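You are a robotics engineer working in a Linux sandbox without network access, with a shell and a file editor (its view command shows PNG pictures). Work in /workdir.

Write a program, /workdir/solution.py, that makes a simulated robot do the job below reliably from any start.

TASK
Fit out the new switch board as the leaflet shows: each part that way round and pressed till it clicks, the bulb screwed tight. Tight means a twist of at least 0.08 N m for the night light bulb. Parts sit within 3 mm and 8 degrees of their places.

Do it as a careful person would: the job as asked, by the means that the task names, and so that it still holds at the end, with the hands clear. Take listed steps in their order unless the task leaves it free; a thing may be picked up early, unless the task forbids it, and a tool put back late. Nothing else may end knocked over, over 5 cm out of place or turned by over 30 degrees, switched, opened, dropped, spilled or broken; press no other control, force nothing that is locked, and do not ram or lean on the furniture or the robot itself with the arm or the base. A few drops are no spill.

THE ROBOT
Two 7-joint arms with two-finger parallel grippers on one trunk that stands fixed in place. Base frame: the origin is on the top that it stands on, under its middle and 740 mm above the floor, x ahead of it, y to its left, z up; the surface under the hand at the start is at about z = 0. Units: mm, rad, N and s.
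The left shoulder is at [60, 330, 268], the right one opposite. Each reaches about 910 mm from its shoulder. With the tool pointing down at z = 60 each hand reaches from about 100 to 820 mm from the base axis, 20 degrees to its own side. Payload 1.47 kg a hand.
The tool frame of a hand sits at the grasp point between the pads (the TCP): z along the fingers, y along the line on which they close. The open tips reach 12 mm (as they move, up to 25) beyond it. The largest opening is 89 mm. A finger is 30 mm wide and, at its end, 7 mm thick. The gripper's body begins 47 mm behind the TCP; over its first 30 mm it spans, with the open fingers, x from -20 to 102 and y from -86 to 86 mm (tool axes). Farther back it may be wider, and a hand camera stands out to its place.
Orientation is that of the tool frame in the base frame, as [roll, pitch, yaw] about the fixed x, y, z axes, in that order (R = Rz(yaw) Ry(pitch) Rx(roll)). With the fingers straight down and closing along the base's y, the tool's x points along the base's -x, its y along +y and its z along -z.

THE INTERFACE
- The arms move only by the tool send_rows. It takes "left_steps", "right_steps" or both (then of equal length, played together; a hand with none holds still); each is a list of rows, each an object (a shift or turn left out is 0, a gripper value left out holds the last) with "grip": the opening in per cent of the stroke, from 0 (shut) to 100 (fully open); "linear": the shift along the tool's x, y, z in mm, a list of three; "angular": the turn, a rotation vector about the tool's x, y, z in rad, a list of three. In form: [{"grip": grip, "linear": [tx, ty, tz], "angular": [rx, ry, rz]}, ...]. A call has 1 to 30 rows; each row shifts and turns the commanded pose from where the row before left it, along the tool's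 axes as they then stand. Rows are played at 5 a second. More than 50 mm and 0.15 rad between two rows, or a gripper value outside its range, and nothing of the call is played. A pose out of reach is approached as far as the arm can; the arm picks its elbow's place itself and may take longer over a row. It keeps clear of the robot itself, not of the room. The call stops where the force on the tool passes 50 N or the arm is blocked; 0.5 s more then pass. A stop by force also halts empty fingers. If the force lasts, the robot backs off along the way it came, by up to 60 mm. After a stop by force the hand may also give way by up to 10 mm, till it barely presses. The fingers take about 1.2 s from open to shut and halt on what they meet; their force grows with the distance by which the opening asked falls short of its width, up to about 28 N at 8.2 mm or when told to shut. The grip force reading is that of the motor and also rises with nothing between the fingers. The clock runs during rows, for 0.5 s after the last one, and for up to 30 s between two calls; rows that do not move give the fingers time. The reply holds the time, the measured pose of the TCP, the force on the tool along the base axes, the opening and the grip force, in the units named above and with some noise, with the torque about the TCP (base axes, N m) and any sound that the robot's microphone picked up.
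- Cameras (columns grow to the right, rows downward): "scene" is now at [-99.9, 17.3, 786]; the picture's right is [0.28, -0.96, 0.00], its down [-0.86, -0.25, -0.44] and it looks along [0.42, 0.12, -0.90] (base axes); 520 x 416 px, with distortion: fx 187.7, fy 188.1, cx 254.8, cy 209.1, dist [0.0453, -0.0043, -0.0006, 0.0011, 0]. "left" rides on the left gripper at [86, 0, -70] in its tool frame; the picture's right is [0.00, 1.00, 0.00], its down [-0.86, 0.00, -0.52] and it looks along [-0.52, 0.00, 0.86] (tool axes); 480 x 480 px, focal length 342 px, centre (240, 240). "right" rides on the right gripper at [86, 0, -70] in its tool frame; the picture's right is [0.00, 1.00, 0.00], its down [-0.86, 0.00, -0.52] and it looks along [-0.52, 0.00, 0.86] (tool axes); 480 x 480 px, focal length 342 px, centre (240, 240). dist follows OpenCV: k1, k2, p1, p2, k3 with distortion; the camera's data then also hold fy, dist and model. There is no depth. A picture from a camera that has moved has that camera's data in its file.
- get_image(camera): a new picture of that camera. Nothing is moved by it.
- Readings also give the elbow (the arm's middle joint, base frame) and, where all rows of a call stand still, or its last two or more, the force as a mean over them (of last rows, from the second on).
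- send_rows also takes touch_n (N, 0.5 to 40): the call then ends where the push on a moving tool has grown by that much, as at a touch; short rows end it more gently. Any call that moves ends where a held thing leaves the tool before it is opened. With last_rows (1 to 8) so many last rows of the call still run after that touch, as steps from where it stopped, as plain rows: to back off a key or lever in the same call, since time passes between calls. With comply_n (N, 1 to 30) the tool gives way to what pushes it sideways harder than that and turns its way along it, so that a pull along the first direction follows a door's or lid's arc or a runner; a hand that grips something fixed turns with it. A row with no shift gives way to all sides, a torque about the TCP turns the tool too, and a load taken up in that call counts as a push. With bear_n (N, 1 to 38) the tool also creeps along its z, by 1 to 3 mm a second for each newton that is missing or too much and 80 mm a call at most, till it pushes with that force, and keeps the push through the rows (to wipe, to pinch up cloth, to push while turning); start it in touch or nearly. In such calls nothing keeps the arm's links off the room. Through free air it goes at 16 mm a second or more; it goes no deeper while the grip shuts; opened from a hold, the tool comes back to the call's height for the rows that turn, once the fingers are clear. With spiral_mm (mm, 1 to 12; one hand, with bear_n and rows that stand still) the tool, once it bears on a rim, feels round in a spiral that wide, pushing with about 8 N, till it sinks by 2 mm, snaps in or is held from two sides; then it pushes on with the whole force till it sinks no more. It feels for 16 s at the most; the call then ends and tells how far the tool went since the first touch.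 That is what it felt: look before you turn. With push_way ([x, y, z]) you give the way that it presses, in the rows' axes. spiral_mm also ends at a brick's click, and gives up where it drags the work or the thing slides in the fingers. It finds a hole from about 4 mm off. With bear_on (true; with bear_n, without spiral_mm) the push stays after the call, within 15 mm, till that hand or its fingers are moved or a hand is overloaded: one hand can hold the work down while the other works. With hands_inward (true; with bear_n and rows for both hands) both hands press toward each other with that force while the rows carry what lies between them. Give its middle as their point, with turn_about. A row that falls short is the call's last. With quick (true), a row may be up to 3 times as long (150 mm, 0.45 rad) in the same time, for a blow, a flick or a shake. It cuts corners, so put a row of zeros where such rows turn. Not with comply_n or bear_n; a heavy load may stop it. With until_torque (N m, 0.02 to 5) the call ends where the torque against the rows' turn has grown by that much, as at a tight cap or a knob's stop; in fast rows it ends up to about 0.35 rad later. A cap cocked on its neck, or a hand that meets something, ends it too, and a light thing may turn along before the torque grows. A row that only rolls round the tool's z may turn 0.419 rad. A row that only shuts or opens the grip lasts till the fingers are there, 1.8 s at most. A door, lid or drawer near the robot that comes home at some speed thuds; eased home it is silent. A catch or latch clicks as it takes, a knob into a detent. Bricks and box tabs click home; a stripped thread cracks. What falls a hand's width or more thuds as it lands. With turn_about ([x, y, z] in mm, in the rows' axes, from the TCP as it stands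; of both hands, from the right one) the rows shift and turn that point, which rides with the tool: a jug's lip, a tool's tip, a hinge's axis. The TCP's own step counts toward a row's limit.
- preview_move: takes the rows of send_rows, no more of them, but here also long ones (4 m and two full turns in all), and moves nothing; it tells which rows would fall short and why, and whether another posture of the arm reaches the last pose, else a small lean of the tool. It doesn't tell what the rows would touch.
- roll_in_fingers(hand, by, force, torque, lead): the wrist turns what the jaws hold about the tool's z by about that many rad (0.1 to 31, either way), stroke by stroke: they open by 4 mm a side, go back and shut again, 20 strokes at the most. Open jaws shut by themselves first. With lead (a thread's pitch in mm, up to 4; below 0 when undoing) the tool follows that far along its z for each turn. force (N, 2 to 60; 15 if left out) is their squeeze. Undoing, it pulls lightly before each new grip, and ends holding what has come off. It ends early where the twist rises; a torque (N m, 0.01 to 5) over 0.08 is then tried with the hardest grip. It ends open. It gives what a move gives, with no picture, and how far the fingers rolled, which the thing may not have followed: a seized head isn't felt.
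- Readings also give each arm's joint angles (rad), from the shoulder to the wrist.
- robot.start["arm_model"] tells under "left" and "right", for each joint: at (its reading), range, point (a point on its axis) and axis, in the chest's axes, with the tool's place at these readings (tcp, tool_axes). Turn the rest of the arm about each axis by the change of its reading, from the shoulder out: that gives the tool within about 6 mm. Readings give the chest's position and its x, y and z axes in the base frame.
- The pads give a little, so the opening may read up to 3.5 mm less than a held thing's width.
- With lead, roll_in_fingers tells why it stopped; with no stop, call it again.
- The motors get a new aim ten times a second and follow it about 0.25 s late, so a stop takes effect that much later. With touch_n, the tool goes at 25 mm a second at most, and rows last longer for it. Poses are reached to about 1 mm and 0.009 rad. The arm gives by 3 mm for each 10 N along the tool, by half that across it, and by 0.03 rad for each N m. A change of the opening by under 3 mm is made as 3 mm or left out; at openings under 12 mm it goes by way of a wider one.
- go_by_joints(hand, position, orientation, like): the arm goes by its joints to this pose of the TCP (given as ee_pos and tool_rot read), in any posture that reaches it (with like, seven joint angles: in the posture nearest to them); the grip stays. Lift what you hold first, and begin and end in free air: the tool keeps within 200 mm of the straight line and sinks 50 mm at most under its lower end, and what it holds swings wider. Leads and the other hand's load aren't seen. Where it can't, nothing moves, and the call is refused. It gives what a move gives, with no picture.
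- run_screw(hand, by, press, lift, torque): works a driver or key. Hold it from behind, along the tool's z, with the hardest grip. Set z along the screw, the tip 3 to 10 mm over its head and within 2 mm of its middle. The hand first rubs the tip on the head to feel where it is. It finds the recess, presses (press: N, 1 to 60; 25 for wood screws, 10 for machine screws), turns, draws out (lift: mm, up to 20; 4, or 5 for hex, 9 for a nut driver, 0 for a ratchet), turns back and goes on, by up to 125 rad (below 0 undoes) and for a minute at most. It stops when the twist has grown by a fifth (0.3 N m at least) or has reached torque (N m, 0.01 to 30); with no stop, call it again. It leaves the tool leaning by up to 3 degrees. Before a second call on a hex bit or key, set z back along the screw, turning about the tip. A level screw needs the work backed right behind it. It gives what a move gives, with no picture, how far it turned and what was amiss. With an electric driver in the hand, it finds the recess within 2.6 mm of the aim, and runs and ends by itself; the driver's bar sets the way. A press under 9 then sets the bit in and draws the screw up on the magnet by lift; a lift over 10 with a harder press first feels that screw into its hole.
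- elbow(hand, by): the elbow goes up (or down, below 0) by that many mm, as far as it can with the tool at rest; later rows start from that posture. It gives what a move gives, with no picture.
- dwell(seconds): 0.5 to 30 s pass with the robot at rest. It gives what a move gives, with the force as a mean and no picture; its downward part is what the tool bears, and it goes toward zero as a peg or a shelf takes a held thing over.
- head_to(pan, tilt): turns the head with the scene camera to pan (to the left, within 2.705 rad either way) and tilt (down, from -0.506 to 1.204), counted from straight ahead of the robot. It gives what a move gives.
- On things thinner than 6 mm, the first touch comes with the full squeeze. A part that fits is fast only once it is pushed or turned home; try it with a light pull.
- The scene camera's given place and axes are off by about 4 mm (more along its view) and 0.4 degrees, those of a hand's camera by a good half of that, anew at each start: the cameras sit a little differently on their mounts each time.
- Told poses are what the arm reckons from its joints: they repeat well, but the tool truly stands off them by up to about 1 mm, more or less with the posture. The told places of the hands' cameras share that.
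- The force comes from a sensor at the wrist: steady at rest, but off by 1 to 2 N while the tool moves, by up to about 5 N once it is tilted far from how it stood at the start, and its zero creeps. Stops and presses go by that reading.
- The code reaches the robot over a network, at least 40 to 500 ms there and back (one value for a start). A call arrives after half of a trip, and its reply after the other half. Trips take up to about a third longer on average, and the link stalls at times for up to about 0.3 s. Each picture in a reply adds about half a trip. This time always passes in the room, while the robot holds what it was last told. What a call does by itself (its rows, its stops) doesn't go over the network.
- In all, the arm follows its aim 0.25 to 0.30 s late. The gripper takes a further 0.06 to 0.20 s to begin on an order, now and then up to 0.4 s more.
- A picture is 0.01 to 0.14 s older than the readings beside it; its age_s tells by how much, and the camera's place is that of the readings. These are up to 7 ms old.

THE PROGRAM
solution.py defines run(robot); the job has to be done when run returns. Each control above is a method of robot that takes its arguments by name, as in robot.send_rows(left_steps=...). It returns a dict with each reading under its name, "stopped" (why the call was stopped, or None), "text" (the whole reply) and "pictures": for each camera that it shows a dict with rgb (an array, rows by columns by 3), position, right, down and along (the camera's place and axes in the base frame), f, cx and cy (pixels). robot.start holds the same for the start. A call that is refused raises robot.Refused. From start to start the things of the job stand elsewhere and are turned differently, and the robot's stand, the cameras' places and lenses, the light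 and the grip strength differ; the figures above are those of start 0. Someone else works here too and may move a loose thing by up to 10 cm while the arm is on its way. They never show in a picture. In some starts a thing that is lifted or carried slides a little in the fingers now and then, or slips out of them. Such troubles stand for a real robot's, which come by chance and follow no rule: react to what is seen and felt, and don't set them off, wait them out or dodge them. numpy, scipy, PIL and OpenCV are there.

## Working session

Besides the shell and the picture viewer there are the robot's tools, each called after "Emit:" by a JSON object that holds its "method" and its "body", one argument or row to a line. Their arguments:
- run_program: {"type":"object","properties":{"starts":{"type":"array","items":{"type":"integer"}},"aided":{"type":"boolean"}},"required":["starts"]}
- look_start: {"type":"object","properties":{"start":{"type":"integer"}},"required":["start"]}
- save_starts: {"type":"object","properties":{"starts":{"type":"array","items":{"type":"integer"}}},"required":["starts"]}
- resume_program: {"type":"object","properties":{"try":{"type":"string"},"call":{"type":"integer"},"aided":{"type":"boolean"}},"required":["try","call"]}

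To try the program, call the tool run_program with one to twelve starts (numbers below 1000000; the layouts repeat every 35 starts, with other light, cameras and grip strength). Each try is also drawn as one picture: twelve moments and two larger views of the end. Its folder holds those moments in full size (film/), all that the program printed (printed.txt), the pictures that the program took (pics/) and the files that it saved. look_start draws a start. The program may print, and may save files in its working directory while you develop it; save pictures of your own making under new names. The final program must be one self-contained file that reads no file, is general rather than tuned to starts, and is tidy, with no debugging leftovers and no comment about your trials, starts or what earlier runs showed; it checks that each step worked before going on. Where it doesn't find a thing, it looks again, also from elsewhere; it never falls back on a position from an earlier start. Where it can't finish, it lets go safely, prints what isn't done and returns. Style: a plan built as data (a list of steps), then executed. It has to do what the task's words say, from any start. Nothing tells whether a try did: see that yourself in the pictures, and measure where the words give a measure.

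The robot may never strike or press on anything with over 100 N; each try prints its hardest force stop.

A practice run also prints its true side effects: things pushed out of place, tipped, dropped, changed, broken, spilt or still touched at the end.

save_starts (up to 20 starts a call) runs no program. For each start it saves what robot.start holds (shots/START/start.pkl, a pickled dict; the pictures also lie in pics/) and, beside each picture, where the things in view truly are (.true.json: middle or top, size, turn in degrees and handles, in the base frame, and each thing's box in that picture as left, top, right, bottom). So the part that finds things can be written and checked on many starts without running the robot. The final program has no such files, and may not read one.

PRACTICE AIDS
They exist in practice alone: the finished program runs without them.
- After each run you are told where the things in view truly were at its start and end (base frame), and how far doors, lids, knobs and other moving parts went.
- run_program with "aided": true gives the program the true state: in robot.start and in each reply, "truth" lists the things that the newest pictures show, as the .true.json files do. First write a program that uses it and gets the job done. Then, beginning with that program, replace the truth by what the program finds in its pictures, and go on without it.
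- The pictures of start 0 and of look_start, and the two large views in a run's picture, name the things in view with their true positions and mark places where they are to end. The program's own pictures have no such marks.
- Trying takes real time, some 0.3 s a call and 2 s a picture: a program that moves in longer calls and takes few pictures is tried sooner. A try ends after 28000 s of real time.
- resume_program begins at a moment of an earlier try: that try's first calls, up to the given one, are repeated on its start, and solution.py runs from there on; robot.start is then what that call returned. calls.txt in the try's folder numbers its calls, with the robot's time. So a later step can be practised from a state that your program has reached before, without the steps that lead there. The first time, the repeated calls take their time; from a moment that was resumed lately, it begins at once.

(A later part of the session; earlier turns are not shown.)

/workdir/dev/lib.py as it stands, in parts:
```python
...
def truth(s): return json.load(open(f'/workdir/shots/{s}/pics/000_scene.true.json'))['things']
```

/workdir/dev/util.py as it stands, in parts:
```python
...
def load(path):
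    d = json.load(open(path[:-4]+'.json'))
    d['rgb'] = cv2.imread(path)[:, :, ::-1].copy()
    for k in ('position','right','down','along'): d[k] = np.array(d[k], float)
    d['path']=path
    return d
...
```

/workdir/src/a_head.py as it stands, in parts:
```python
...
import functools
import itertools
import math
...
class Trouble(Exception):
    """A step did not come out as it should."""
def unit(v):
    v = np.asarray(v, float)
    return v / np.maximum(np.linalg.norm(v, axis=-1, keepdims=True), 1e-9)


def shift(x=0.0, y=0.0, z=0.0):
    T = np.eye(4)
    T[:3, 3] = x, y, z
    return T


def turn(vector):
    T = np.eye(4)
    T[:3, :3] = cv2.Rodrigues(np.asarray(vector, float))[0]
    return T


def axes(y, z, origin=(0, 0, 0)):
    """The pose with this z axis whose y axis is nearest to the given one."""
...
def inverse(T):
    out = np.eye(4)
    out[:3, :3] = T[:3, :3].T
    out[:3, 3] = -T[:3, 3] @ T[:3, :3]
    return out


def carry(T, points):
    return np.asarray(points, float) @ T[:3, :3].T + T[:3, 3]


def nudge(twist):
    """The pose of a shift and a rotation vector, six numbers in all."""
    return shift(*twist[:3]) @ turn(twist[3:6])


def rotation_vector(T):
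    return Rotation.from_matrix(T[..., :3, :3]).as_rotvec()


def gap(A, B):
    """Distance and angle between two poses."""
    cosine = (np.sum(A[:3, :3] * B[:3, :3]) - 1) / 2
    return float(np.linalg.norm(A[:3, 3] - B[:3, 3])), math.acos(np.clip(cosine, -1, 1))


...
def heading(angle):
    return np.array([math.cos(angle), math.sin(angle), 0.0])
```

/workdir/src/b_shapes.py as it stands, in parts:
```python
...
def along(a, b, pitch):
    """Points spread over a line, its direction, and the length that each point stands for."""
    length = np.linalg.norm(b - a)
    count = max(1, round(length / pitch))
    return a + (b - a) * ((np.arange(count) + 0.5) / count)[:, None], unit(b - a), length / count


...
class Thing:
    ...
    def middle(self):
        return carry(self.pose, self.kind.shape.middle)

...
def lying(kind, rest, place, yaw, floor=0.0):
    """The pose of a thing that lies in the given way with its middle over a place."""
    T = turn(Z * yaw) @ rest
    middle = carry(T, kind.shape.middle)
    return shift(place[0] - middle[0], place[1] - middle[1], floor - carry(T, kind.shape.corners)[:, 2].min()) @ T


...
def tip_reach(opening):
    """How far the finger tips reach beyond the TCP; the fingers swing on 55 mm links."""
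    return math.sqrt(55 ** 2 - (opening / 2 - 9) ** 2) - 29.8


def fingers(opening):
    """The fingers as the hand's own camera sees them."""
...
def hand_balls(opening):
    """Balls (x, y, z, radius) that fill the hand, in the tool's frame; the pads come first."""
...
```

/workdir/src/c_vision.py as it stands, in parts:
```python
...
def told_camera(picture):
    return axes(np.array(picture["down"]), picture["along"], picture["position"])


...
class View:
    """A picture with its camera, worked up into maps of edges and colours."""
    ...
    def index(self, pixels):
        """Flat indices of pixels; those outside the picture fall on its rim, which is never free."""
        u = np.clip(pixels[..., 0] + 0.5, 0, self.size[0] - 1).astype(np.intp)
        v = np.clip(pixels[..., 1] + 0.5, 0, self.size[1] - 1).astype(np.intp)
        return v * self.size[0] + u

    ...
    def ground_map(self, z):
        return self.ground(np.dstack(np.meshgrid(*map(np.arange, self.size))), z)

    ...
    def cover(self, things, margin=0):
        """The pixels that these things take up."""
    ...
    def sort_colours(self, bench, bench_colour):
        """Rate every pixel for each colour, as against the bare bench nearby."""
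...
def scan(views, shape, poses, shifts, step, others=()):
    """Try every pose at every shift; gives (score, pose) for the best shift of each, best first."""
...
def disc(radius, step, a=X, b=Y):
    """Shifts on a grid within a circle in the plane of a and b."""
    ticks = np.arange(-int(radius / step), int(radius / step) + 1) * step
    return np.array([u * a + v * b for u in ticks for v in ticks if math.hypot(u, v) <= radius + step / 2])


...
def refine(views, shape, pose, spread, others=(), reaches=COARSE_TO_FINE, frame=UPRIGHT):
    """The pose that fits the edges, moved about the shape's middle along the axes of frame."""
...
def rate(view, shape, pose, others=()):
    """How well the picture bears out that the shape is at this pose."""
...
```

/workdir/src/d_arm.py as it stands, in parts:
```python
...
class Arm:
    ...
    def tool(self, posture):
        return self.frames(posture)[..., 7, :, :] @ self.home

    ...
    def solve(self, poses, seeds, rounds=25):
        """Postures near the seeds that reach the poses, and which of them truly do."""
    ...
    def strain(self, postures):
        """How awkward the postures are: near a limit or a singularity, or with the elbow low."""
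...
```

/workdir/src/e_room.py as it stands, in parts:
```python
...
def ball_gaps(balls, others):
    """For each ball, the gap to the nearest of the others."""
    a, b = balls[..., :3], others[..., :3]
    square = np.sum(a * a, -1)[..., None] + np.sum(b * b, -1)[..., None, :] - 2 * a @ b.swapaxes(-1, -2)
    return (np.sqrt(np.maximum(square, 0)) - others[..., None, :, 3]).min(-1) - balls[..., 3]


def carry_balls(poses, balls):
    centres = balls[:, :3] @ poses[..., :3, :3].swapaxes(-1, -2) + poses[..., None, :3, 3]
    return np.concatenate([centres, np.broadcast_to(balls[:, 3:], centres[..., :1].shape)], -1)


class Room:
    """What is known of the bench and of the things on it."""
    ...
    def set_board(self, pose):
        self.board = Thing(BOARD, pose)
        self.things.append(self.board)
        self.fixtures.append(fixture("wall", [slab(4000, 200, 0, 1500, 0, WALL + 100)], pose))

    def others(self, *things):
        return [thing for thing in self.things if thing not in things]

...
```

View /workdir/v/a.png

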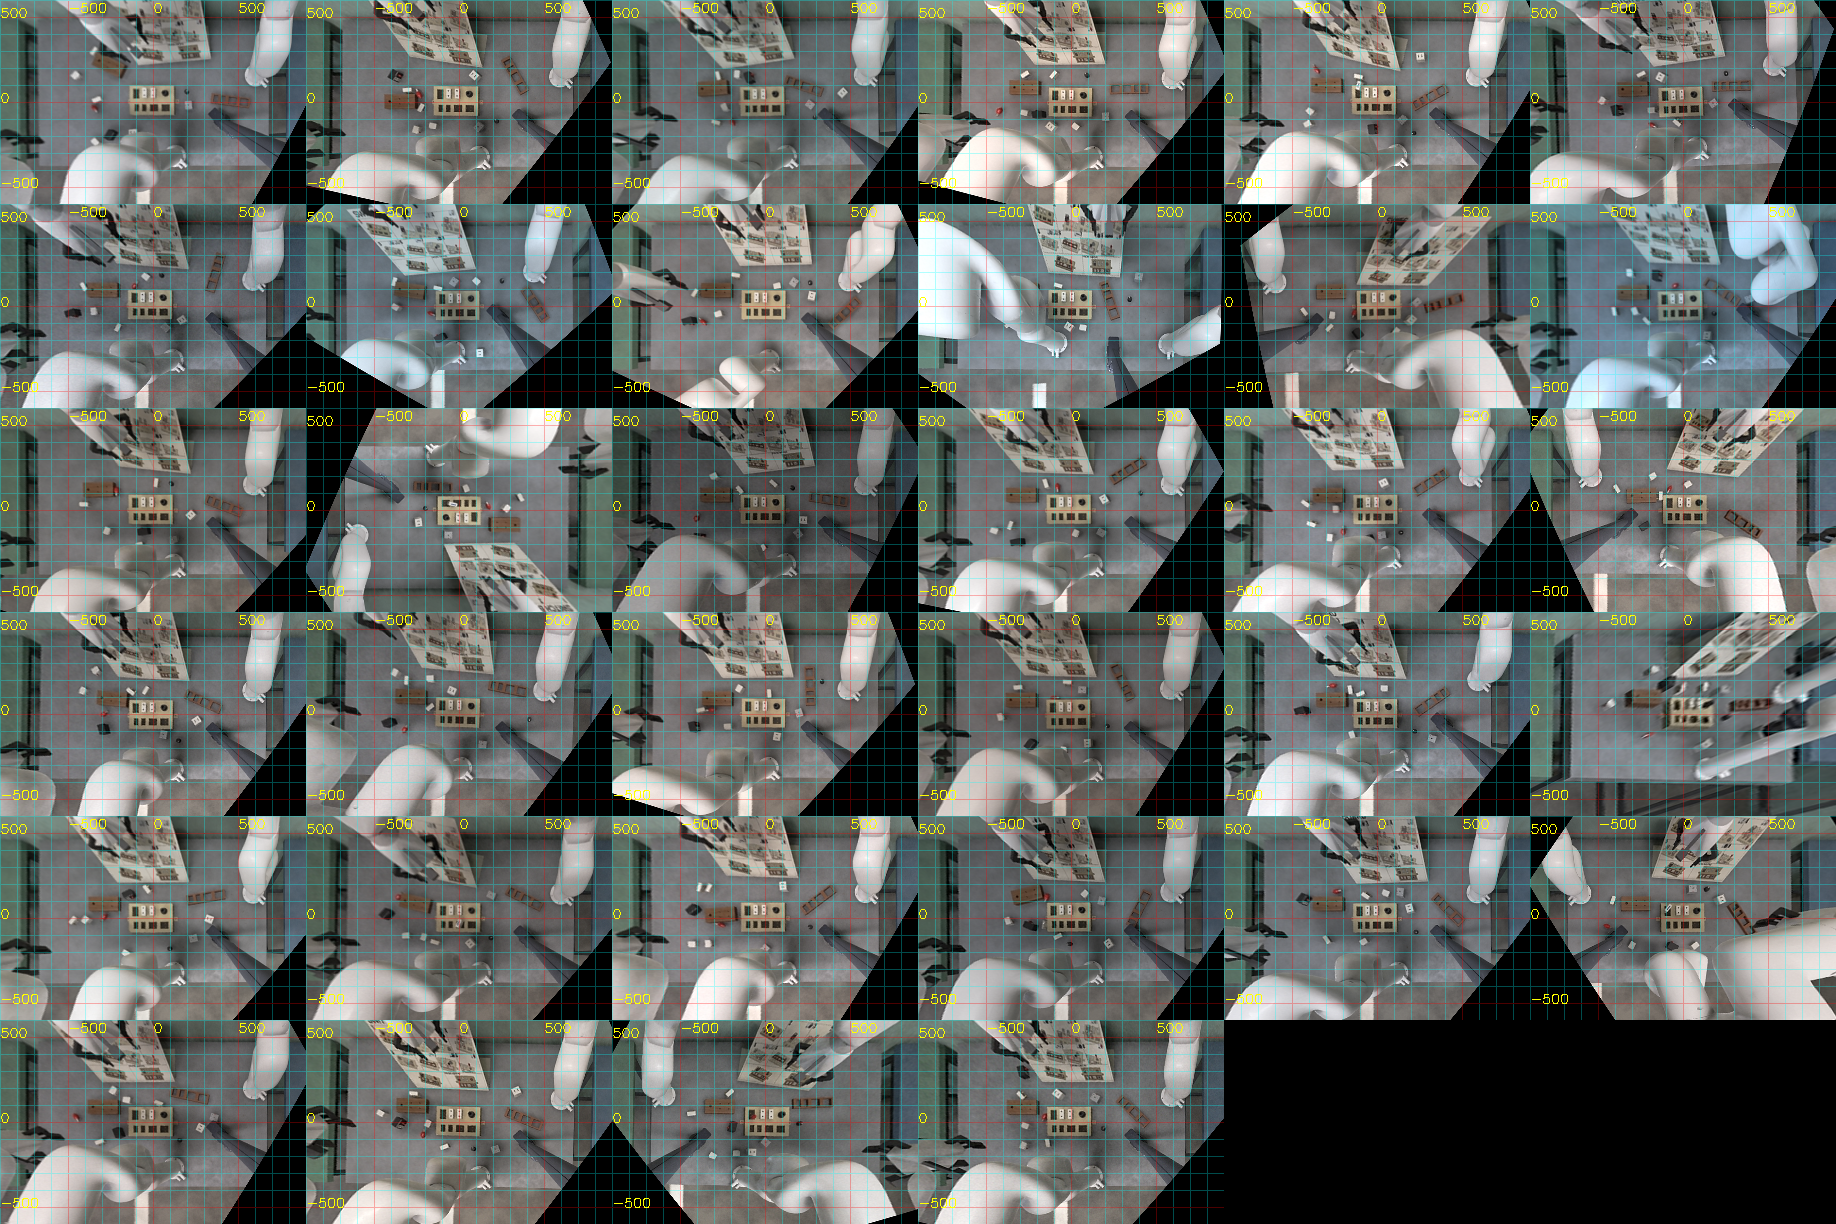

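```bash
cd /workdir && cat > src/f_hand.py <<'E'
# ---------------------------------------------------------------------------- moving a hand

ROW_SHIFT, ROW_TURN, MOST_ROWS = 30.0, 0.12, 30


def rows_between(start, goal, step=ROW_SHIFT):
    """Rows that take the tool straight from one pose to another."""
    way = inverse(start) @ goal
    spin = rotation_vector(way)
    count = math.ceil(max(np.linalg.norm(way[:3, 3]) / step, np.linalg.norm(spin) / ROW_TURN))
    count = min(max(count, 1), MOST_ROWS - 3)
    return [{"linear": (way[:3, 3] @ turn(spin * k / count)[:3, :3] / count).tolist(),
             "angular": (spin / count).tolist()} for k in range(count)]


class Link:
    """The robot's controls and its latest readings."""

    def __init__(self, robot):
        self.robot = robot
        self.reading = robot.start

    def call(self, control, **arguments):
        try:
            reply = getattr(self.robot, control)(**arguments)
        except self.robot.Refused as refusal:
            raise Trouble(f"{control} was refused: {refusal}") from None
        if "left_ee_pos" in reply:
            self.reading = reply
        return reply


class Hand:
    def __init__(self, link, room, side):
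        self.link, self.room, self.side = link, room, side
        start = link.robot.start
        chest = axes(np.array(start["chest axes"][1]), start["chest axes"][2], start["chest position"])
        self.arm = Arm(start["arm_model"][side], chest)
        self.other = None
        self.mount = None           # where the camera truly sits, from where it is told to
        self.load = None            # the thing in the fingers
        self.hold = None            # its pose in the tool's frame

    def read(self, name):
        return np.array(self.link.reading[f"{self.side}_{name}"], float)

    @property
    def pose(self):
        T = shift(*self.read("ee_pos"))
        T[:3, :3] = Rotation.from_euler("xyz", self.read("tool_rot")).as_matrix()
        return T

    @property
    def posture(self):
        return self.read("joint angles")

    @property
    def opening(self):
        return float(np.clip(self.read("width"), 0, STROKE))

    def balls(self):
        return np.vstack([self.arm.balls(self.posture), carry_balls(self.pose, hand_balls(self.opening))])

    def clearance(self, postures, opening=None):
        """For each posture, the least gap between the arm, with its load, and anything else."""
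        own = hand_balls(self.opening if opening is None else opening)
        if self.load:
            corners = carry(self.hold, self.load.kind.shape.edge[::6])
            own = np.vstack([own, np.column_stack([corners, np.zeros(len(corners))])])
        hand, arm = carry_balls(self.arm.tool(postures), own), self.arm.balls(postures)
        moving = np.concatenate([hand, arm[:, self.arm.link > 1]], 1)
        stout = hand[:, own[:, 3] > 4]
        return np.minimum.reduce([
            self.room.gaps(moving, [self.load]).min(1),
            ball_gaps(moving[:, moving[0, :, 3] > 4], self.other.balls()[None]).min(1) - 15,
            ball_gaps(stout, arm[:, self.arm.link < 4]).min(1) - 10,
            ball_gaps(hand[:, own[:, 2] > -120], arm[:, (self.arm.link == 4) | (self.arm.link == 5)]).min(1)])

    def act(self, control, **arguments):
        reply = self.link.call(control, **arguments)
        if self.load:
            self.load.pose = self.pose @ self.hold
        return reply

    def send(self, rows, **options):
        return self.act("send_rows", **{f"{self.side}_steps": rows}, **options)

    def glide(self, goal, step=ROW_SHIFT, **options):
        return self.send(rows_between(self.pose, goal, step), **options)

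    def set_opening(self, opening):
        return self.send([{"grip": float(np.clip(100 * opening / STROKE, 0, 100))}])

    def passable(self, start, goal, margin, ceiling):
        """Whether the joints may turn evenly from one posture to the other."""
        postures = np.linspace(start, goal, 3 + int(abs(goal - start) @ (16, 16, 10, 12, 6, 7, 3)))
        places = self.arm.tool(postures)[:, :3, 3]
        line = np.linspace(places[0], places[-1], len(places))
        return (np.linalg.norm(places - line, axis=1).max() < 170 and places[:, 2].min() > line[:, 2].min() - 40
                and places[:, 2].max() < ceiling and self.clearance(postures).min() > margin)

    def route(self, goal):
        """Postures that lead clear of everything to the goal, keeping the tool as low as may be."""
        line = np.linspace(self.posture, goal, 7)
        natural = self.arm.tool(line)
        straight = np.linspace(natural[0, :3, 3], natural[-1, :3, 3], len(line))
        outward = unit((natural[:, :3, 3] - self.arm.shoulder) * (1, 1, 0))
        ends = self.clearance(line[[0, -1]]).min()
        for margin, rise in itertools.product((min(20, ends - 2), min(8, ends - 4)), (0, 35, 80, 150, 250, 360)):
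            for places in (straight, natural[:, :3, 3], *(self.arm.shoulder + r * outward for r in (400, 260))):
                wanted = natural.copy()
                wanted[:, :2, 3], wanted[:, 2, 3] = places[:, :2], straight[:, 2] + rise
                raised = shift(z=rise) @ natural[[0, -1]]
                stops = self.arm.solve(np.array([raised[0], *wanted, raised[1]]), line[[0, *range(7), -1]], 10)[0]
                stops, at, way = [line[0], *stops, goal], 0, []
                while at is not None and at < len(stops) - 1:
                    at = next((k for k in range(len(stops) - 1, at, -1)
                               if self.passable(stops[at], stops[k], margin, wanted[:, 2, 3].max() + 60)), None)
                    way.append(at)
                if at is not None:
                    return [stops[k] for k in way]
        raise Trouble(f"no clear way for the {self.side} arm")

    def travel(self, goal):
        for posture in self.route(goal):
            pose = self.arm.tool(posture)
            reply = self.act("go_by_joints", hand=self.side, position=pose[:3, 3].tolist(), like=posture.tolist(),
                             orientation=Rotation.from_matrix(pose[:3, :3]).as_euler("xyz").tolist())
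            if reply["stopped"]:
                raise Trouble(f"the {self.side} arm was stopped: {reply['stopped']}")

    def reach(self, poses, opening=None, coming_from=None):
        """The cost and the best posture for the first pose, from which the tool can glide to the others."""
        if any(np.linalg.norm(pose[:3, 3] - self.arm.shoulder) > REACH for pose in poses):
            return math.inf, None
        first, cost = self.arm.postures(poses[0])
        if not len(first):
            return math.inf, None
        first, cost = first[:10], cost[:10]
        cost = cost + 0.12 * abs(first - (self.posture if coming_from is None else coming_from)).sum(1)
        cost += crowding(self.clearance(first, opening) - 8, 25)
        for pose in poses[1:]:
            postures, reached = self.arm.solve(pose, first)
            links = self.arm.balls(postures)[:, self.arm.link > 1]
            cost += np.where(reached, self.arm.strain(postures), math.inf) / (len(poses) - 1)
            cost += crowding(self.room.gaps(links).min(1) - 8, 40)
        return cost.min(), first[cost.argmin()]

    def look(self):
        """A new picture from this hand's camera."""
        picture = self.link.call("get_image", camera=self.side)["pictures"][self.side]
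        return self.view_of(picture)

    def view_of(self, picture):
        view = View(picture, told_camera(picture) @ (UPRIGHT if self.mount is None else self.mount))
        view.screens = [Thing(fingers(self.opening), self.pose)]
        return view


def crowding(clearance, ample):
    """The cost of a clearance: none when it is ample, without bounds when there is none."""
    return np.where(clearance > 0, 4 * np.maximum(1 - clearance / ample, 0) ** 2, math.inf)


E
cat > src/g_grips.py <<'E'
# ---------------------------------------------------------------------------- grips

STEEPEST_LEAN = math.radians(66)
PLAYS = (7.0, 4.0, 2.2)         # how far each open finger may stand off a part


@dataclass
class Grips:
    """The ways to grip a kind of part: the tool's poses in the part's frame."""
    poses: np.ndarray
    widths: np.ndarray
    costs: np.ndarray


@functools.lru_cache(None)
def grips_of(kind):
    width, length, low, high = kind.body
    centre = Z * (low + high) / 2
    spots = np.dstack(np.meshgrid(*[np.linspace(-0.45, 0.45, 10)] * 2)).reshape(-1, 2)
    found = []
    for bearing in np.radians(np.arange(0, 360, 30 if kind.is_round else 90)):
        across, beside = heading(bearing), heading(bearing + np.pi / 2)
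        span, breadth = (width, 6.0) if kind.is_round else abs(np.array([across, beside])[:, :2]) @ (width, length)
        if span > STROKE - 10:
            continue
        leans = (-15, 0, 15) if breadth > STROKE else range(-180, 180, 15 if kind.is_round else 5)
        asides = (0, -25, 25, -50, 50) if breadth > STROKE else (0, -7, 7)
        for lean, aside, depth in itertools.product(np.radians(leans), asides, (-3, 1, 4.5, 8, 12)):
            tips = axes(across, -Z * math.cos(lean) - beside * math.sin(lean), centre) @ shift(aside, 0, depth)
            face = centre + np.outer(spots[:, 0] * min(breadth, 46), beside) + np.outer(spots[:, 1] * (high - low), Z)
            face = carry(inverse(tips), face) + X * aside * (breadth > STROKE)
            covered = np.mean((abs(face[:, 0]) < PAD_WIDTH / 2 - 1) & (face[:, 2] < -1))
            if covered > (0.6 if kind.is_round else 0.24):
                found.append((tips @ shift(z=-tip_reach(span)), span, 3 * (1 - covered) + 0.02 * abs(aside)))
    poses, widths, costs = map(np.array, zip(*found))
    return Grips(poses, widths.round(), costs - costs.min())


def grip_costs(room, thing, pose, among=None):
    """For each grip of a thing at a pose: what it costs for want of room, and how far the fingers may open."""
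    grips = grips_of(thing.kind)
    tools = pose @ grips.poses
    lean = np.arccos(np.clip(-tools[:, 2, 2], -1, 1))
    costs, openings = np.full(len(tools), math.inf), grips.widths.copy()
    for width, play in itertools.product(np.unique(grips.widths), PLAYS):
        which = np.flatnonzero((lean < STEEPEST_LEAN) & (grips.widths == width) & (costs > 3 / play)
                               & (True if among is None else among))
        wide = hand_balls(width + 2 * play)
        balls = np.vstack([wide, wide[wide[:, 2] > wide[:, 2].max() - 1] + (0, 0, tip_reach(width) - tip_reach(width + 2 * play), 0)])
        doubt = 1.2 + 0.035 * np.minimum(np.linalg.norm(balls[:, [0, 2]] - (0, 20), axis=1), 150)
        gaps = room.gaps(carry_balls(tools[which], balls), [thing])
        cost = crowding((gaps / doubt).min(1) - 1, 2.5) + 3 / play
        better = cost < costs[which]
        costs[which[better]], openings[which[better]] = cost[better], width + 2 * play
    return costs + 0.8 * lean ** 2, openings


E
sed -i 's/^import itertools/import functools\nimport itertools/' src/a_head.py
cat > dev/exp1.py <<'E'
import time
np.set_printoptions(precision=2, suppress=True, linewidth=170)
SEATS=[(BREAKER,(-88,BACK_ROW,10),(405,500)),(FUSE,(-33,BACK_ROW,34),(603,409)),(SWITCH,(-85,FRONT_ROW,10),(433,589)),(SWITCH,(-43,FRONT_ROW,10),(775,397)),
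 (SOCKET,(12,FRONT_ROW,10),(316,396)),(FAN,(78,FRONT_ROW,10),(205,65)),(FRAME,(0,FRONT_ROW,20),(59,-123)),(KNOB,(78,FRONT_ROW,41),(274,20)),(BULB,(78,BACK_ROW,24),(574,459))]
def world(things):
    room=Room(); room.set_board(shift(371.8,193.9,0)@turn(Z*np.radians(-135)))
    for t in things:
        k=next(k for k in PARTS+(BLOCK,LEAFLET) if k.name in t['name'])
        room.things.append(Thing(k,lying(k,k.rests[0],t['centre'],np.radians(t['yaw']+(180 if t['tilt']>45 else 0)))))
    return room
def plan(room,hands,thing,seat):
    G=grips_of(thing.kind); c0,o0=grip_costs(room,thing,thing.pose); opts=[]
    n=thing.kind.repeats or 12
    for k in range(n):
        goal=seat@turn(Z*2*np.pi*k/n); c1,o1=grip_costs(room,thing,goal,np.isfinite(c0))
        tot=c0+c1+G.costs; seen=[]
        for i in np.argsort(tot):
            if not np.isfinite(tot[i]): break
            if all(gap(G.poses[i],G.poses[j])[1]>.25 for j in seen): seen.append(i); opts.append((tot[i],i,goal,o0[i],o1[i]))
    opts.sort(key=lambda e:e[0]); best=(np.inf,)
    for c,i,goal,a,b in opts[:14]:
        for h in hands:
            if c+.5>best[0]: continue
            T0,T1=thing.pose@G.poses[i],goal@G.poses[i]
            k0,q0=h.reach([shift(z=60)@T0,T0],a)
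            if not np.isfinite(k0): continue
            k1,q1=h.reach([shift(z=65)@T1,T1],b,q0)
            if c+k0+k1<best[0]: best=(c+k0+k1,h,G.poses[i],goal,a,b,q0,q1,(c,k0,k1))
    return best
def colour(v):
    G=v.ground_map(0); bench=v.free&(np.hypot(G[...,0]-330,G[...,1])<720)&~v.cover(v.screens,3)
    v.sort_colours(bench,np.median(v.log[bench] if bench.sum()>1000 else v.log.reshape(-1,3),0)); return v
def extra(r):
    return {k:v for k,v in r.items() if not k.startswith(('left','right','chest','head')) and k not in('text','pictures','truth')}
def run(robot):
    link=Link(robot); room=world(robot.start['truth'])
    L,R=Hand(link,room,'left'),Hand(link,room,'right'); L.other,R.other=R,L
    L.mount=nudge([-1.15,2.3,-2.3,-.0037,-.0031,-.0046])
    R.glide(shift(z=80)@R.pose)
    R.travel(np.array([-2.3,-.7,0,2.3,0,1.54,0]))
    h=L; B=room.board.pose
    def show(tag,r,seat=None):
        print('   ',tag,'tcp',h.pose[:3,3],'F',h.read('force'),'T',h.read('wrist_torque'),'w',h.opening,h.read('grasp_force'),extra(r), '' if seat is None else ('part',(inverse(seat)@h.pose@h.hold)[:3,3],np.degrees(rotation_vector(inverse(seat)@h.pose@h.hold))))
    for kind,at,near in SEATS:
      try:
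        thing=min((t for t in room.things if t.kind is kind),key=lambda t:np.linalg.norm(t.middle[:2]-near)); seat=B@shift(*at)
        print('=====',kind.name)
        c,q=min((h.reach([axes(heading(a),-Z,thing.middle+Z*95)]) for a in np.arange(0,6.2,.785)),key=lambda e:e[0])
        h.set_opening(88); h.travel(q); v=colour(h.look()); oth=room.others(thing)
        f=scan([v],kind.shape,[lying(kind,kind.rests[0],thing.middle,a) for a in np.arange(0,6.28,.0875 if kind is FRAME else .175)],disc(12,3),3,oth)
        thing.pose=max((refine([v],kind.shape,p,FLAT,oth) for s,p in f[:5]),key=lambda p:rate(v,kind.shape,p,oth).score)
        print(' seen',thing.middle,rate(v,kind.shape,thing.pose,oth))
        t=time.process_time(); best=plan(room,[h],thing,seat)
        if len(best)<2: print('NO PLAN'); continue
        cost,h,grip,goal,a,b,q0,q1,cc=best; T0=thing.pose@grip
        print(' plan',np.array(cc),'open',a,b,'lean',np.degrees(np.arccos(-T0[2,2])).round(),'cam z',T0[2,0].round(2),q0,q1,round(time.process_time()-t,1))
        h.travel(q0); print(' like err',h.posture-q0); h.set_opening(a); v2=colour(h.look())
        thing.pose=refine([v,v2],kind.shape,thing.pose,FLAT,oth); print(' seen',thing.middle,rate(v2,kind.shape,thing.pose,oth)); T0=thing.pose@grip
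        show('down',h.glide(T0,touch_n=6)); print('    err',(inverse(T0)@h.pose)[:3,3],rotation_vector(inverse(T0)@h.pose)*1e3,h.posture)
        show('shut',h.set_opening(0)); h.load,h.hold=thing,inverse(h.pose)@thing.pose
        show('lift',h.glide(shift(z=60)@h.pose)); v=colour(h.look())
        p=refine([v],kind.shape,thing.pose,(2,1,2,.01,.05,.01),frame=h.pose); print('    in hand',(inverse(thing.pose)@p)[:3,3],np.degrees(rotation_vector(inverse(thing.pose)@p)),rate(v,kind.shape,p))
        h.travel(q1); print(' like err',h.posture-q1); h.look()
        T1=goal@inverse(h.hold)
        show('hover',h.glide(shift(z=kind.entry+8)@T1,touch_n=6),goal)
        show('hover',h.glide(shift(z=kind.entry+8)@T1),goal); v=colour(h.look())
        p=refine([v],kind.shape,thing.pose,(2,1,2,.01,.05,.01),frame=h.pose); print('    in hand',(inverse(thing.pose)@p)[:3,3],np.degrees(rotation_vector(inverse(thing.pose)@p)),rate(v,kind.shape,p))
        pb=refine([v],BOARD.shape,B,(2,2,0,0,0,.01),room.others(room.board)); print('    board',(inverse(seat)@pb@inverse(B)@seat)[:3,3],np.degrees(rotation_vector(inverse(B)@pb)))
        h.hold=inverse(h.pose)@p; goal=pb@inverse(B)@goal; T1=goal@inverse(h.hold)
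        show('hover',h.glide(shift(z=kind.entry+4)@T1),goal)
        show('touch',h.glide(shift(z=-3)@T1,step=1.5,touch_n=3),goal); h.look()
        way=(h.pose[:3,:3].T@-Z).tolist()
        for n in ((4,) if kind is BULB else (5,10,15,20,26,33)):
            show(f'bear{n}',h.send([{}]*6,bear_n=n,push_way=way),goal)
        h.look()
        show('open',h.set_opening(b),goal); h.load=None; thing.pose=goal
        show('up',h.glide(shift(z=70)@h.pose)); r=robot.get_image(camera='left')
        for t in r['truth']:
            if kind.name in t['name']: print('    TRUE',carry(inverse(B),t['centre']),t['yaw'],t['tilt'],t['foot_top_z'])
      except Trouble as e:
        print('TROUBLE',e)
E
cat > dev/build.sh <<'E'
#!/bin/bash
# build.sh [extra files]: concatenates src and the extras into solution.py
cd /workdir; cat src/*.py "$@" > solution.py
E
chmod +x dev/build.sh; cd dev; python - <<'E'
from lib import *
exec(open('exp1.py').read())
class Rb: pass
rb=Rb(); rb.start=start(0); link=Link(rb); room=world(truth(0))
L,R=Hand(link,room,'left'),Hand(link,room,'right'); L.other,R.other=R,L
def setq(h,q):
    T=h.arm.tool(q); rb.start[h.side+'_joint angles']=q; rb.start[h.side+'_ee_pos']=T[:3,3]; rb.start[h.side+'_tool_rot']=Rotation.from_matrix(T[:3,:3]).as_euler('xyz')
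t=time.time(); q=np.array([-2.3,-.7,0,2.3,0,1.54,0]); print(R.route(q),time.time()-t,R.clearance(q[None]),R.arm.tool(q)[:3,3]); setq(R,q)
for kind,at,near in SEATS:
    thing=min((t for t in room.things if t.kind is kind),key=lambda t:np.linalg.norm(t.middle[:2]-near)); seat=room.board.pose@shift(*at)
    t=time.time(); n=len(grips_of(kind).poses); t1=time.time(); b=plan(room,[L],thing,seat)
    if len(b)<2: print(kind.name,'none'); continue
    T0=thing.pose@b[2]; print(kind.name,n,round(t1-t,2),round(time.time()-t1,2),np.array(b[-1]),np.degrees(np.arccos(-T0[2,2])).round(),T0[2,0].round(2),b[4],b[5],b[6],b[7],b[2][:3,3])
    t=time.time(); n0=len(L.route(b[6])); setq(L,b[6]); r=L.route(b[7]); setq(L,b[7]); print('    ',n0,L.arm.tool(np.array(r))[:,2,3],round(time.time()-t,2))
    thing.pose=seat
E
```

```text
[array([-0.65, -1.37,  0.27,  2.25,  0.31,  2.24, -0.81]), array([-2.3 , -0.7 ,  0.  ,  2.3 ,  0.  ,  1.54,  0.  ])] 0.40798211097717285 [60.] [-121.4  -533.01  346.72]
circuit breaker 4268 0.22 0.26 [3.26 0.55 0.79] 40.0 -0.64 70.0 70.0 [-0.62  0.53  0.21  1.76 -0.1   1.56  0.05] [ 0.33  0.    0.31  2.56 -1.24  0.93  2.4 ] [14.51 -0.   40.31]
     1 [115.31] 0.02
fuse carrier 4156 0.22 0.28 [4.22 0.74 0.63] 40.0 -0.64 62.0 62.0 [ 0.21  0.27 -0.43  2.27  1.6   0.47  1.12] [ 1.    0.49  0.04  2.2   2.1  -1.07 -0.5 ] [24.5  -0.   22.42]
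     2 [107.96 116.94 121.42] 0.14
switch module none
switch module none
socket module 4172 0.21 1.4 [2.89 0.95 0.71] 15.0 -0.26 60.0 60.0 [ 1.13 -0.76 -1.24  2.62  2.34 -0.77 -0.21] [ 0.99 -0.22 -0.52  2.56 -0.22  1.03 -0.16] [ 0.    6.83 40.49]
     2 [110.49 115.49] 0.04
fan speed module 4172 0.21 0.96 [2.98 0.17 1.27] 15.0 -0.26 54.0 54.0 [ 1.49 -0.15 -0.47  2.56  0.02  0.97  0.32] [ 1.6  -0.68 -0.8   2.81 -0.85  1.08 -0.91] [ 7.01 -0.   41.17]
     1 [116.17] 0.01
face frame 120 0.01 0.13 [2.02 0.67 0.69] 15.0 0.26 70.0 70.0 [ 0.89  0.22  0.71  2.33  0.13  0.48 -1.02] [ 0.34 -0.37  0.02  2.75  0.31  0.9  -2.22] [45.76 -0.   29.92]
     2 [114.92 114.92] 0.93
fan speed knob 2592 0.21 0.58 [2.5  0.25 1.32] 0.0 0.0 39 39 [ 0.65 -0.07  0.32  2.56  0.04  0.64 -2.62] [ 0.22 -0.6   0.42  2.82  0.3   0.9  -1.97] [ 0.    0.   29.09]
     1 [135.09] 0.02
night light bulb 2592 0.21 0.5 [2.9  0.83 0.67] 32.0 -0.53 38 38 [-0.42  0.71  0.01  1.44  0.36  1.44  0.6 ] [-0.1   0.56  0.44  1.85  0.33  1.67 -2.61] [21.36 -0.   39.25]
     1 [116.57 128.25] 0.11
```

```bash
cd /workdir && python - <<'E'
p='src/g_grips.py'; s=open(p).read()
a=s.index('@functools'); b=s.index('def grip_costs')
s=s[:a]+'''@functools.lru_cache(None)
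def grips_of(kind):
    width, length, low, high = kind.body
    centre = Z * (low + high) / 2
    found = []
    for bearing in np.radians(np.arange(0, 360, 30 if kind.is_round else 90)):
        across, beside = heading(bearing), heading(bearing + np.pi / 2)
        span, breadth = (width, 6.0) if kind.is_round else abs(np.array([across, beside])[:, :2]) @ (width, length)
        if span > STROKE - 10:
            continue
        face = (along(-beside * breadth / 2, beside * breadth / 2, 2)[0][:, None] + along(Z * low, Z * high, 1.5)[0])
        face, area, long = face.reshape(-1, 3), breadth * (high - low), breadth > STROKE
        leans = (-15, 0, 15) if long else np.arange(-180, 180, 15 if kind.is_round else 7.5)
        asides = (0, -20, 20, -45, 45) if long else (0, -4, 4, -8, 8)
        for lean, aside, depth in itertools.product(np.radians(leans), asides, (-9, -7, -5, -2, 1, 4, 8)):
            tips = axes(across, -Z * math.cos(lean) - beside * math.sin(lean), centre) @ shift(aside, 0, depth)
            local = carry(inverse(tips), face)
            covered = (abs(local[:, 0]) < PAD_WIDTH / 2 - 1) & (local[:, 2] < -1)
            share = covered.mean() * max(1, area / 700)
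            if share > (0.6 if kind.is_round else 0.14):
                off_centre = abs((face[covered].mean(0) - centre) @ beside)
                cost = 3 * (1 - min(share, 0.8)) + 0.05 * off_centre + 0.02 * abs(aside)
                found.append((tips @ shift(z=-tip_reach(span)), span, cost))
    poses, widths, costs = map(np.array, zip(*found))
    return Grips(poses, widths.round(), costs - costs.min())


'''+s[b:]
s=s.replace("return costs + 0.8 * lean ** 2, openings","return costs + lean + 0.5 * lean ** 2, openings")
open(p,'w').write(s)
E
cd dev; cat > t7.py <<'E'
from lib import *
exec(open('exp1.py').read())
class Rb: pass
rb=Rb(); rb.start=start(0); link=Link(rb); room=world(truth(0))
L,R=Hand(link,room,'left'),Hand(link,room,'right'); L.other,R.other=R,L
def setq(h,q):
    T=h.arm.tool(q); rb.start[h.side+'_joint angles']=q; rb.start[h.side+'_ee_pos']=T[:3,3]; rb.start[h.side+'_tool_rot']=Rotation.from_matrix(T[:3,:3]).as_euler('xyz')
t=time.time(); q=np.array([-2.3,-.7,0,2.3,0,1.54,0]); print(R.route(q),time.time()-t,R.clearance(q[None]),R.arm.tool(q)[:3,3]); setq(R,q)
for kind,at,near in SEATS:
    thing=min((t for t in room.things if t.kind is kind),key=lambda t:np.linalg.norm(t.middle[:2]-near)); seat=room.board.pose@shift(*at)
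    t=time.time(); n=len(grips_of(kind).poses); t1=time.time(); b=plan(room,[L],thing,seat)
    if len(b)<2: print(kind.name,'none'); continue
    T0=thing.pose@b[2]; print(kind.name,n,round(t1-t,2),round(time.time()-t1,2),np.array(b[-1]),np.degrees(np.arccos(-T0[2,2])).round(),T0[2,0].round(2),b[4],b[5],b[6],b[7],b[2][:3,3])
    t=time.time(); n0=len(L.route(b[6])); setq(L,b[6]); r=L.route(b[7]); setq(L,b[7]); print('    ',n0,L.arm.tool(np.array(r))[:,2,3],round(time.time()-t,2))
    thing.pose=seat
E
python t7.py; ./build.sh dev/exp1.py
```

```text
[array([-0.65, -1.37,  0.27,  2.25,  0.31,  2.24, -0.81]), array([-2.3 , -0.7 ,  0.  ,  2.3 ,  0.  ,  1.54,  0.  ])] 0.42636871337890625 [60.] [-121.4  -533.01  346.72]
circuit breaker 6720 0.35 0.34 [4.41 0.53 0.83] 38.0 -0.61 70.0 70.0 [-0.63  0.5   0.21  1.81 -0.1   1.5   0.05] [ 0.33  0.03  0.33  2.55 -1.28  0.98  2.45] [14.02 -0.   39.84]
     1 [114.84] 0.03
fuse carrier 5504 0.31 0.29 [5.02 0.75 0.64] 38.0 -0.61 62.0 62.0 [ 0.32  0.3  -0.54  2.25  1.53  0.48  1.22] [ 1.05  0.52 -0.    2.2   2.08 -1.07 -0.46] [22.42 -0.   18.12]
     2 [100.64 117.12] 0.23
switch module 6284 0.32 0.3 [6.97 0.92 0.91] 38.0 -0.61 54.0 48.0 [-0.83  0.58 -0.    1.68  0.37  1.45  0.48] [ 0.81  0.35  0.15  2.58  1.86 -1.01 -0.23] [19.79 -0.   40.27]
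     2 [107.45 115.27] 0.06
switch module 6284 0.0 0.29 [6.65 1.07 0.81] 38.0 -0.61 54.0 54.0 [ 0.53  0.82 -0.73  1.7   1.51  0.45  1.9 ] [ 1.16  0.37 -0.07  2.54  2.05 -0.98 -0.28] [19.79 -0.   40.27]
     2 [107.45 115.27] 0.06
socket module 6720 0.33 2.27 [2.81 0.91 0.17] 15.0 -0.26 54.0 54.0 [-0.39 -0.3   0.04  2.72  0.17  0.96  0.39] [-0.13 -0.33  0.38  2.68  0.42  0.95  0.73] [ 2.89 -0.   41.24]
     2 [116.24] 0.05
fan speed module 6720 0.34 1.5 [1.71 0.76 1.46] 0.0 0.0 54.0 54.0 [ 0.7  -0.38  0.4   2.8   0.23  0.71  0.2 ] [-1.15 -0.48  1.48  2.41 -2.5  -0.89  0.67] [ 0.    0.   41.09]
     1 [113.59 116.09] 0.03
face frame 116 0.01 0.13 [2.78 1.08 0.99] 0.0 0.0 64.0 70.0 [ 0.56  0.31  1.03  2.27 -0.4   0.74 -0.61] [ 0.5  -0.4  -0.15  2.79 -0.08  0.75 -1.93] [ 0.    0.   28.31]
     2 [123.31 148.31 113.31] 0.88
fan speed knob 2880 0.39 0.67 [1.75 0.18 1.35] 0.0 0.0 39 39 [ 0.95 -0.07  0.01  2.56  0.    0.64 -2.07] [ 0.75 -0.56 -0.14  2.83 -0.1   0.87 -1.14] [ 0.    0.   29.59]
     1 [135.59] 0.01
night light bulb 2880 0.39 0.55 [3.42 0.81 0.67] 32.0 -0.53 38 38 [-0.43  0.7   0.01  1.44  0.36  1.44  0.61] [-0.1   0.56  0.44  1.84  0.33  1.67 -2.61] [22.29 -0.   38.63]
     1 [116.48 127.63] 0.12
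```

Emit:
{"method": "run_program", "body": {
  "starts": [0],
  "aided": true
}}

```text
start 0: the program ran to its end; ended at 299 s after 208 calls; force stops 0; side effects: none; picture: runs/007_start0/film.png
truly, at the start (base frame, mm): small circuit breaker middle [405.0, 500.0, 17.0], turned 24.0 degrees; fuse carrier middle [796.0, 228.0, 10.0], turned 7.0 degrees; fuse carrier middle [603.0, 409.0, 10.0], turned 157.0 degrees; switch module middle [433.0, 589.0, 12.0], turned 84.0 degrees; switch module middle [775.0, 397.0, 12.0], turned 176.0 degrees; socket module middle [316.0, 396.0, 15.0], turned 49.0 degrees; fan speed module middle [205.0, 65.0, 21.0], turned -40.0 degrees; face frame middle [59.0, -123.0, 8.0], turned -142.0 degrees; fan speed knob middle [274.0, 20.0, 9.0], turned 156.0 degrees; night light bulb middle [574.0, 459.0, 12.0], turned 66.0 degrees; switch board leaflet middle [519.0, -115.0, 133.0], turned -130.0 degrees; parts block middle [686.0, 225.0, 12.0], turned -160.0 degrees
truly, at the end (base frame, mm): fuse carrier middle [609.0, 399.0, 10.0], turned 144.0 degrees; switch module middle [771.0, 425.0, 20.0], turned 100.0 degrees; socket module middle [334.0, 214.0, 25.0], turned 45.0 degrees; fan speed module middle [288.0, 168.0, 31.0], turned -135.0 degrees; face frame middle [343.0, 223.0, 30.0], turned -135.0 degrees; fan speed knob middle [288.0, 168.0, 49.0], turned -136.0 degrees; night light bulb middle [344.0, 111.0, 63.0], turned 5.0 degrees; switch board leaflet middle [519.0, -115.0, 133.0], turned -130.0 degrees; parts block middle [686.0, 225.0, 12.0], turned -160.0 degrees
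stopped': None, 'time_s': 281.3} 
    err [-0.35 -0.1   0.08] [-0.18  0.8   2.27] [-0.03  0.94 -0.2   1.22 -0.04  1.52 -0.38]
    shut tcp [585.2 457.9  34.4] F [-1.2  0.5  0.4] T [-0.06 -0.17  0.01] w 23.6 28.3 {'stopped': None, 'time_s': 282.7} 
    lift tcp [584.8 457.7  94.3] F [-1.6  0.3  0. ] T [-0.04 -0.2  -0.01] w 23.6 27.7 {'stopped': None, 'time_s': 283.7} 
    in hand [ 0.2  -0.2  -0.14] [ 0.12  0.2  -0.01] Rating(score=np.float64(70.59377958427663), edges=np.float64(0.6437568204112281), colours=np.float64(0.8393084900045813), shown=np.float64(0.9545454545454546))
 like err [-0.03  0.01  0.03 -0.   -0.01 -0.    0.01]
    hover tcp [364.2 118.5  81.9] F [-2.6  1.1  0.1] T [-0.08 -0.22  0.21] w 23.6 27.6 {'stopped': None, 'time_s': 290.9} ('part', array([-0.33,  0.8 , 19.38]), array([ 0.15, -0.34,  0.1 ]))
    hover tcp [365.4 117.7  83.1] F [-2.6  0.9  0.2] T [-0.06 -0.23  0.19] w 23.6 28.0 {'stopped': None, 'time_s': 291.7} ('part', array([ 0.28, -0.66, 20.79]), array([-0.39,  0.18,  0.13]))
    in hand [0.35 0.73 0.57] [0.01 0.46 0.  ] Rating(score=np.float64(62.27803285443794), edges=np.float64(0.6109932899721059), colours=np.float64(0.7801510337156284), shown=np.float64(1.0))
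    board [ 0.2 -0.1  0. ] [0.  0.  0.1]
    hover tcp [364.4 117.1  77.4] F [-2.7  0.5  0.2] T [-0.03 -0.24  0.14] w 23.6 28.1 {'stopped': None, 'time_s': 292.8} ('part', array([ 0.08,  0.25, 15.46]), array([ 0.1 ,  0.12, -0.41]))
    touch tcp [366.2 117.2  73.6] F [-0.4  0.9  0.6] T [-0.03 -0.29  0.17] w 23.6 27.9 {'stopped': "stopped in row 5 (left hand): the force on the tool changed by as much as was asked; the commanded pose now lies on the row's line, as far along as the tool got", 'time_s': 294.4, 'stopped in row 5 (left hand)': "the force on the tool changed by as much as was asked; the commanded pose now lies on the row's line, as far along as the tool got"} ('part', array([ 1.88, -0.16, 11.64]), array([ 0.07,  0.06, -0.36]))
    bear4 tcp [366.2 117.2  73.6] F [0.7 1.7 2.9] T [-0.05 -0.25  0.19] w 23.6 27.9 {'stopped': None, 'time_s': 296.3} ('part', array([ 1.88, -0.23, 11.64]), array([ 0.01,  0.06, -0.26]))
    open tcp [366.2 117.1  73.6] F [-2.8  0.9  0.4] T [-0.06 -0.25  0.18] w 38.4 0.0 {'stopped': None, 'time_s': 298.1} ('part', array([ 1.86, -0.21, 11.64]), array([ 0.07,  0.06, -0.47]))
    up tcp [364.5 117.1 142. ] F [-2.9  0.7  0.2] T [-0.04 -0.25  0.16] w 38.4 0.0 {'stopped': None, 'time_s': 299.3} 
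    TRUE [78.28 38.96 63.  ] 5.0 0 [35.0, 91.0]
```

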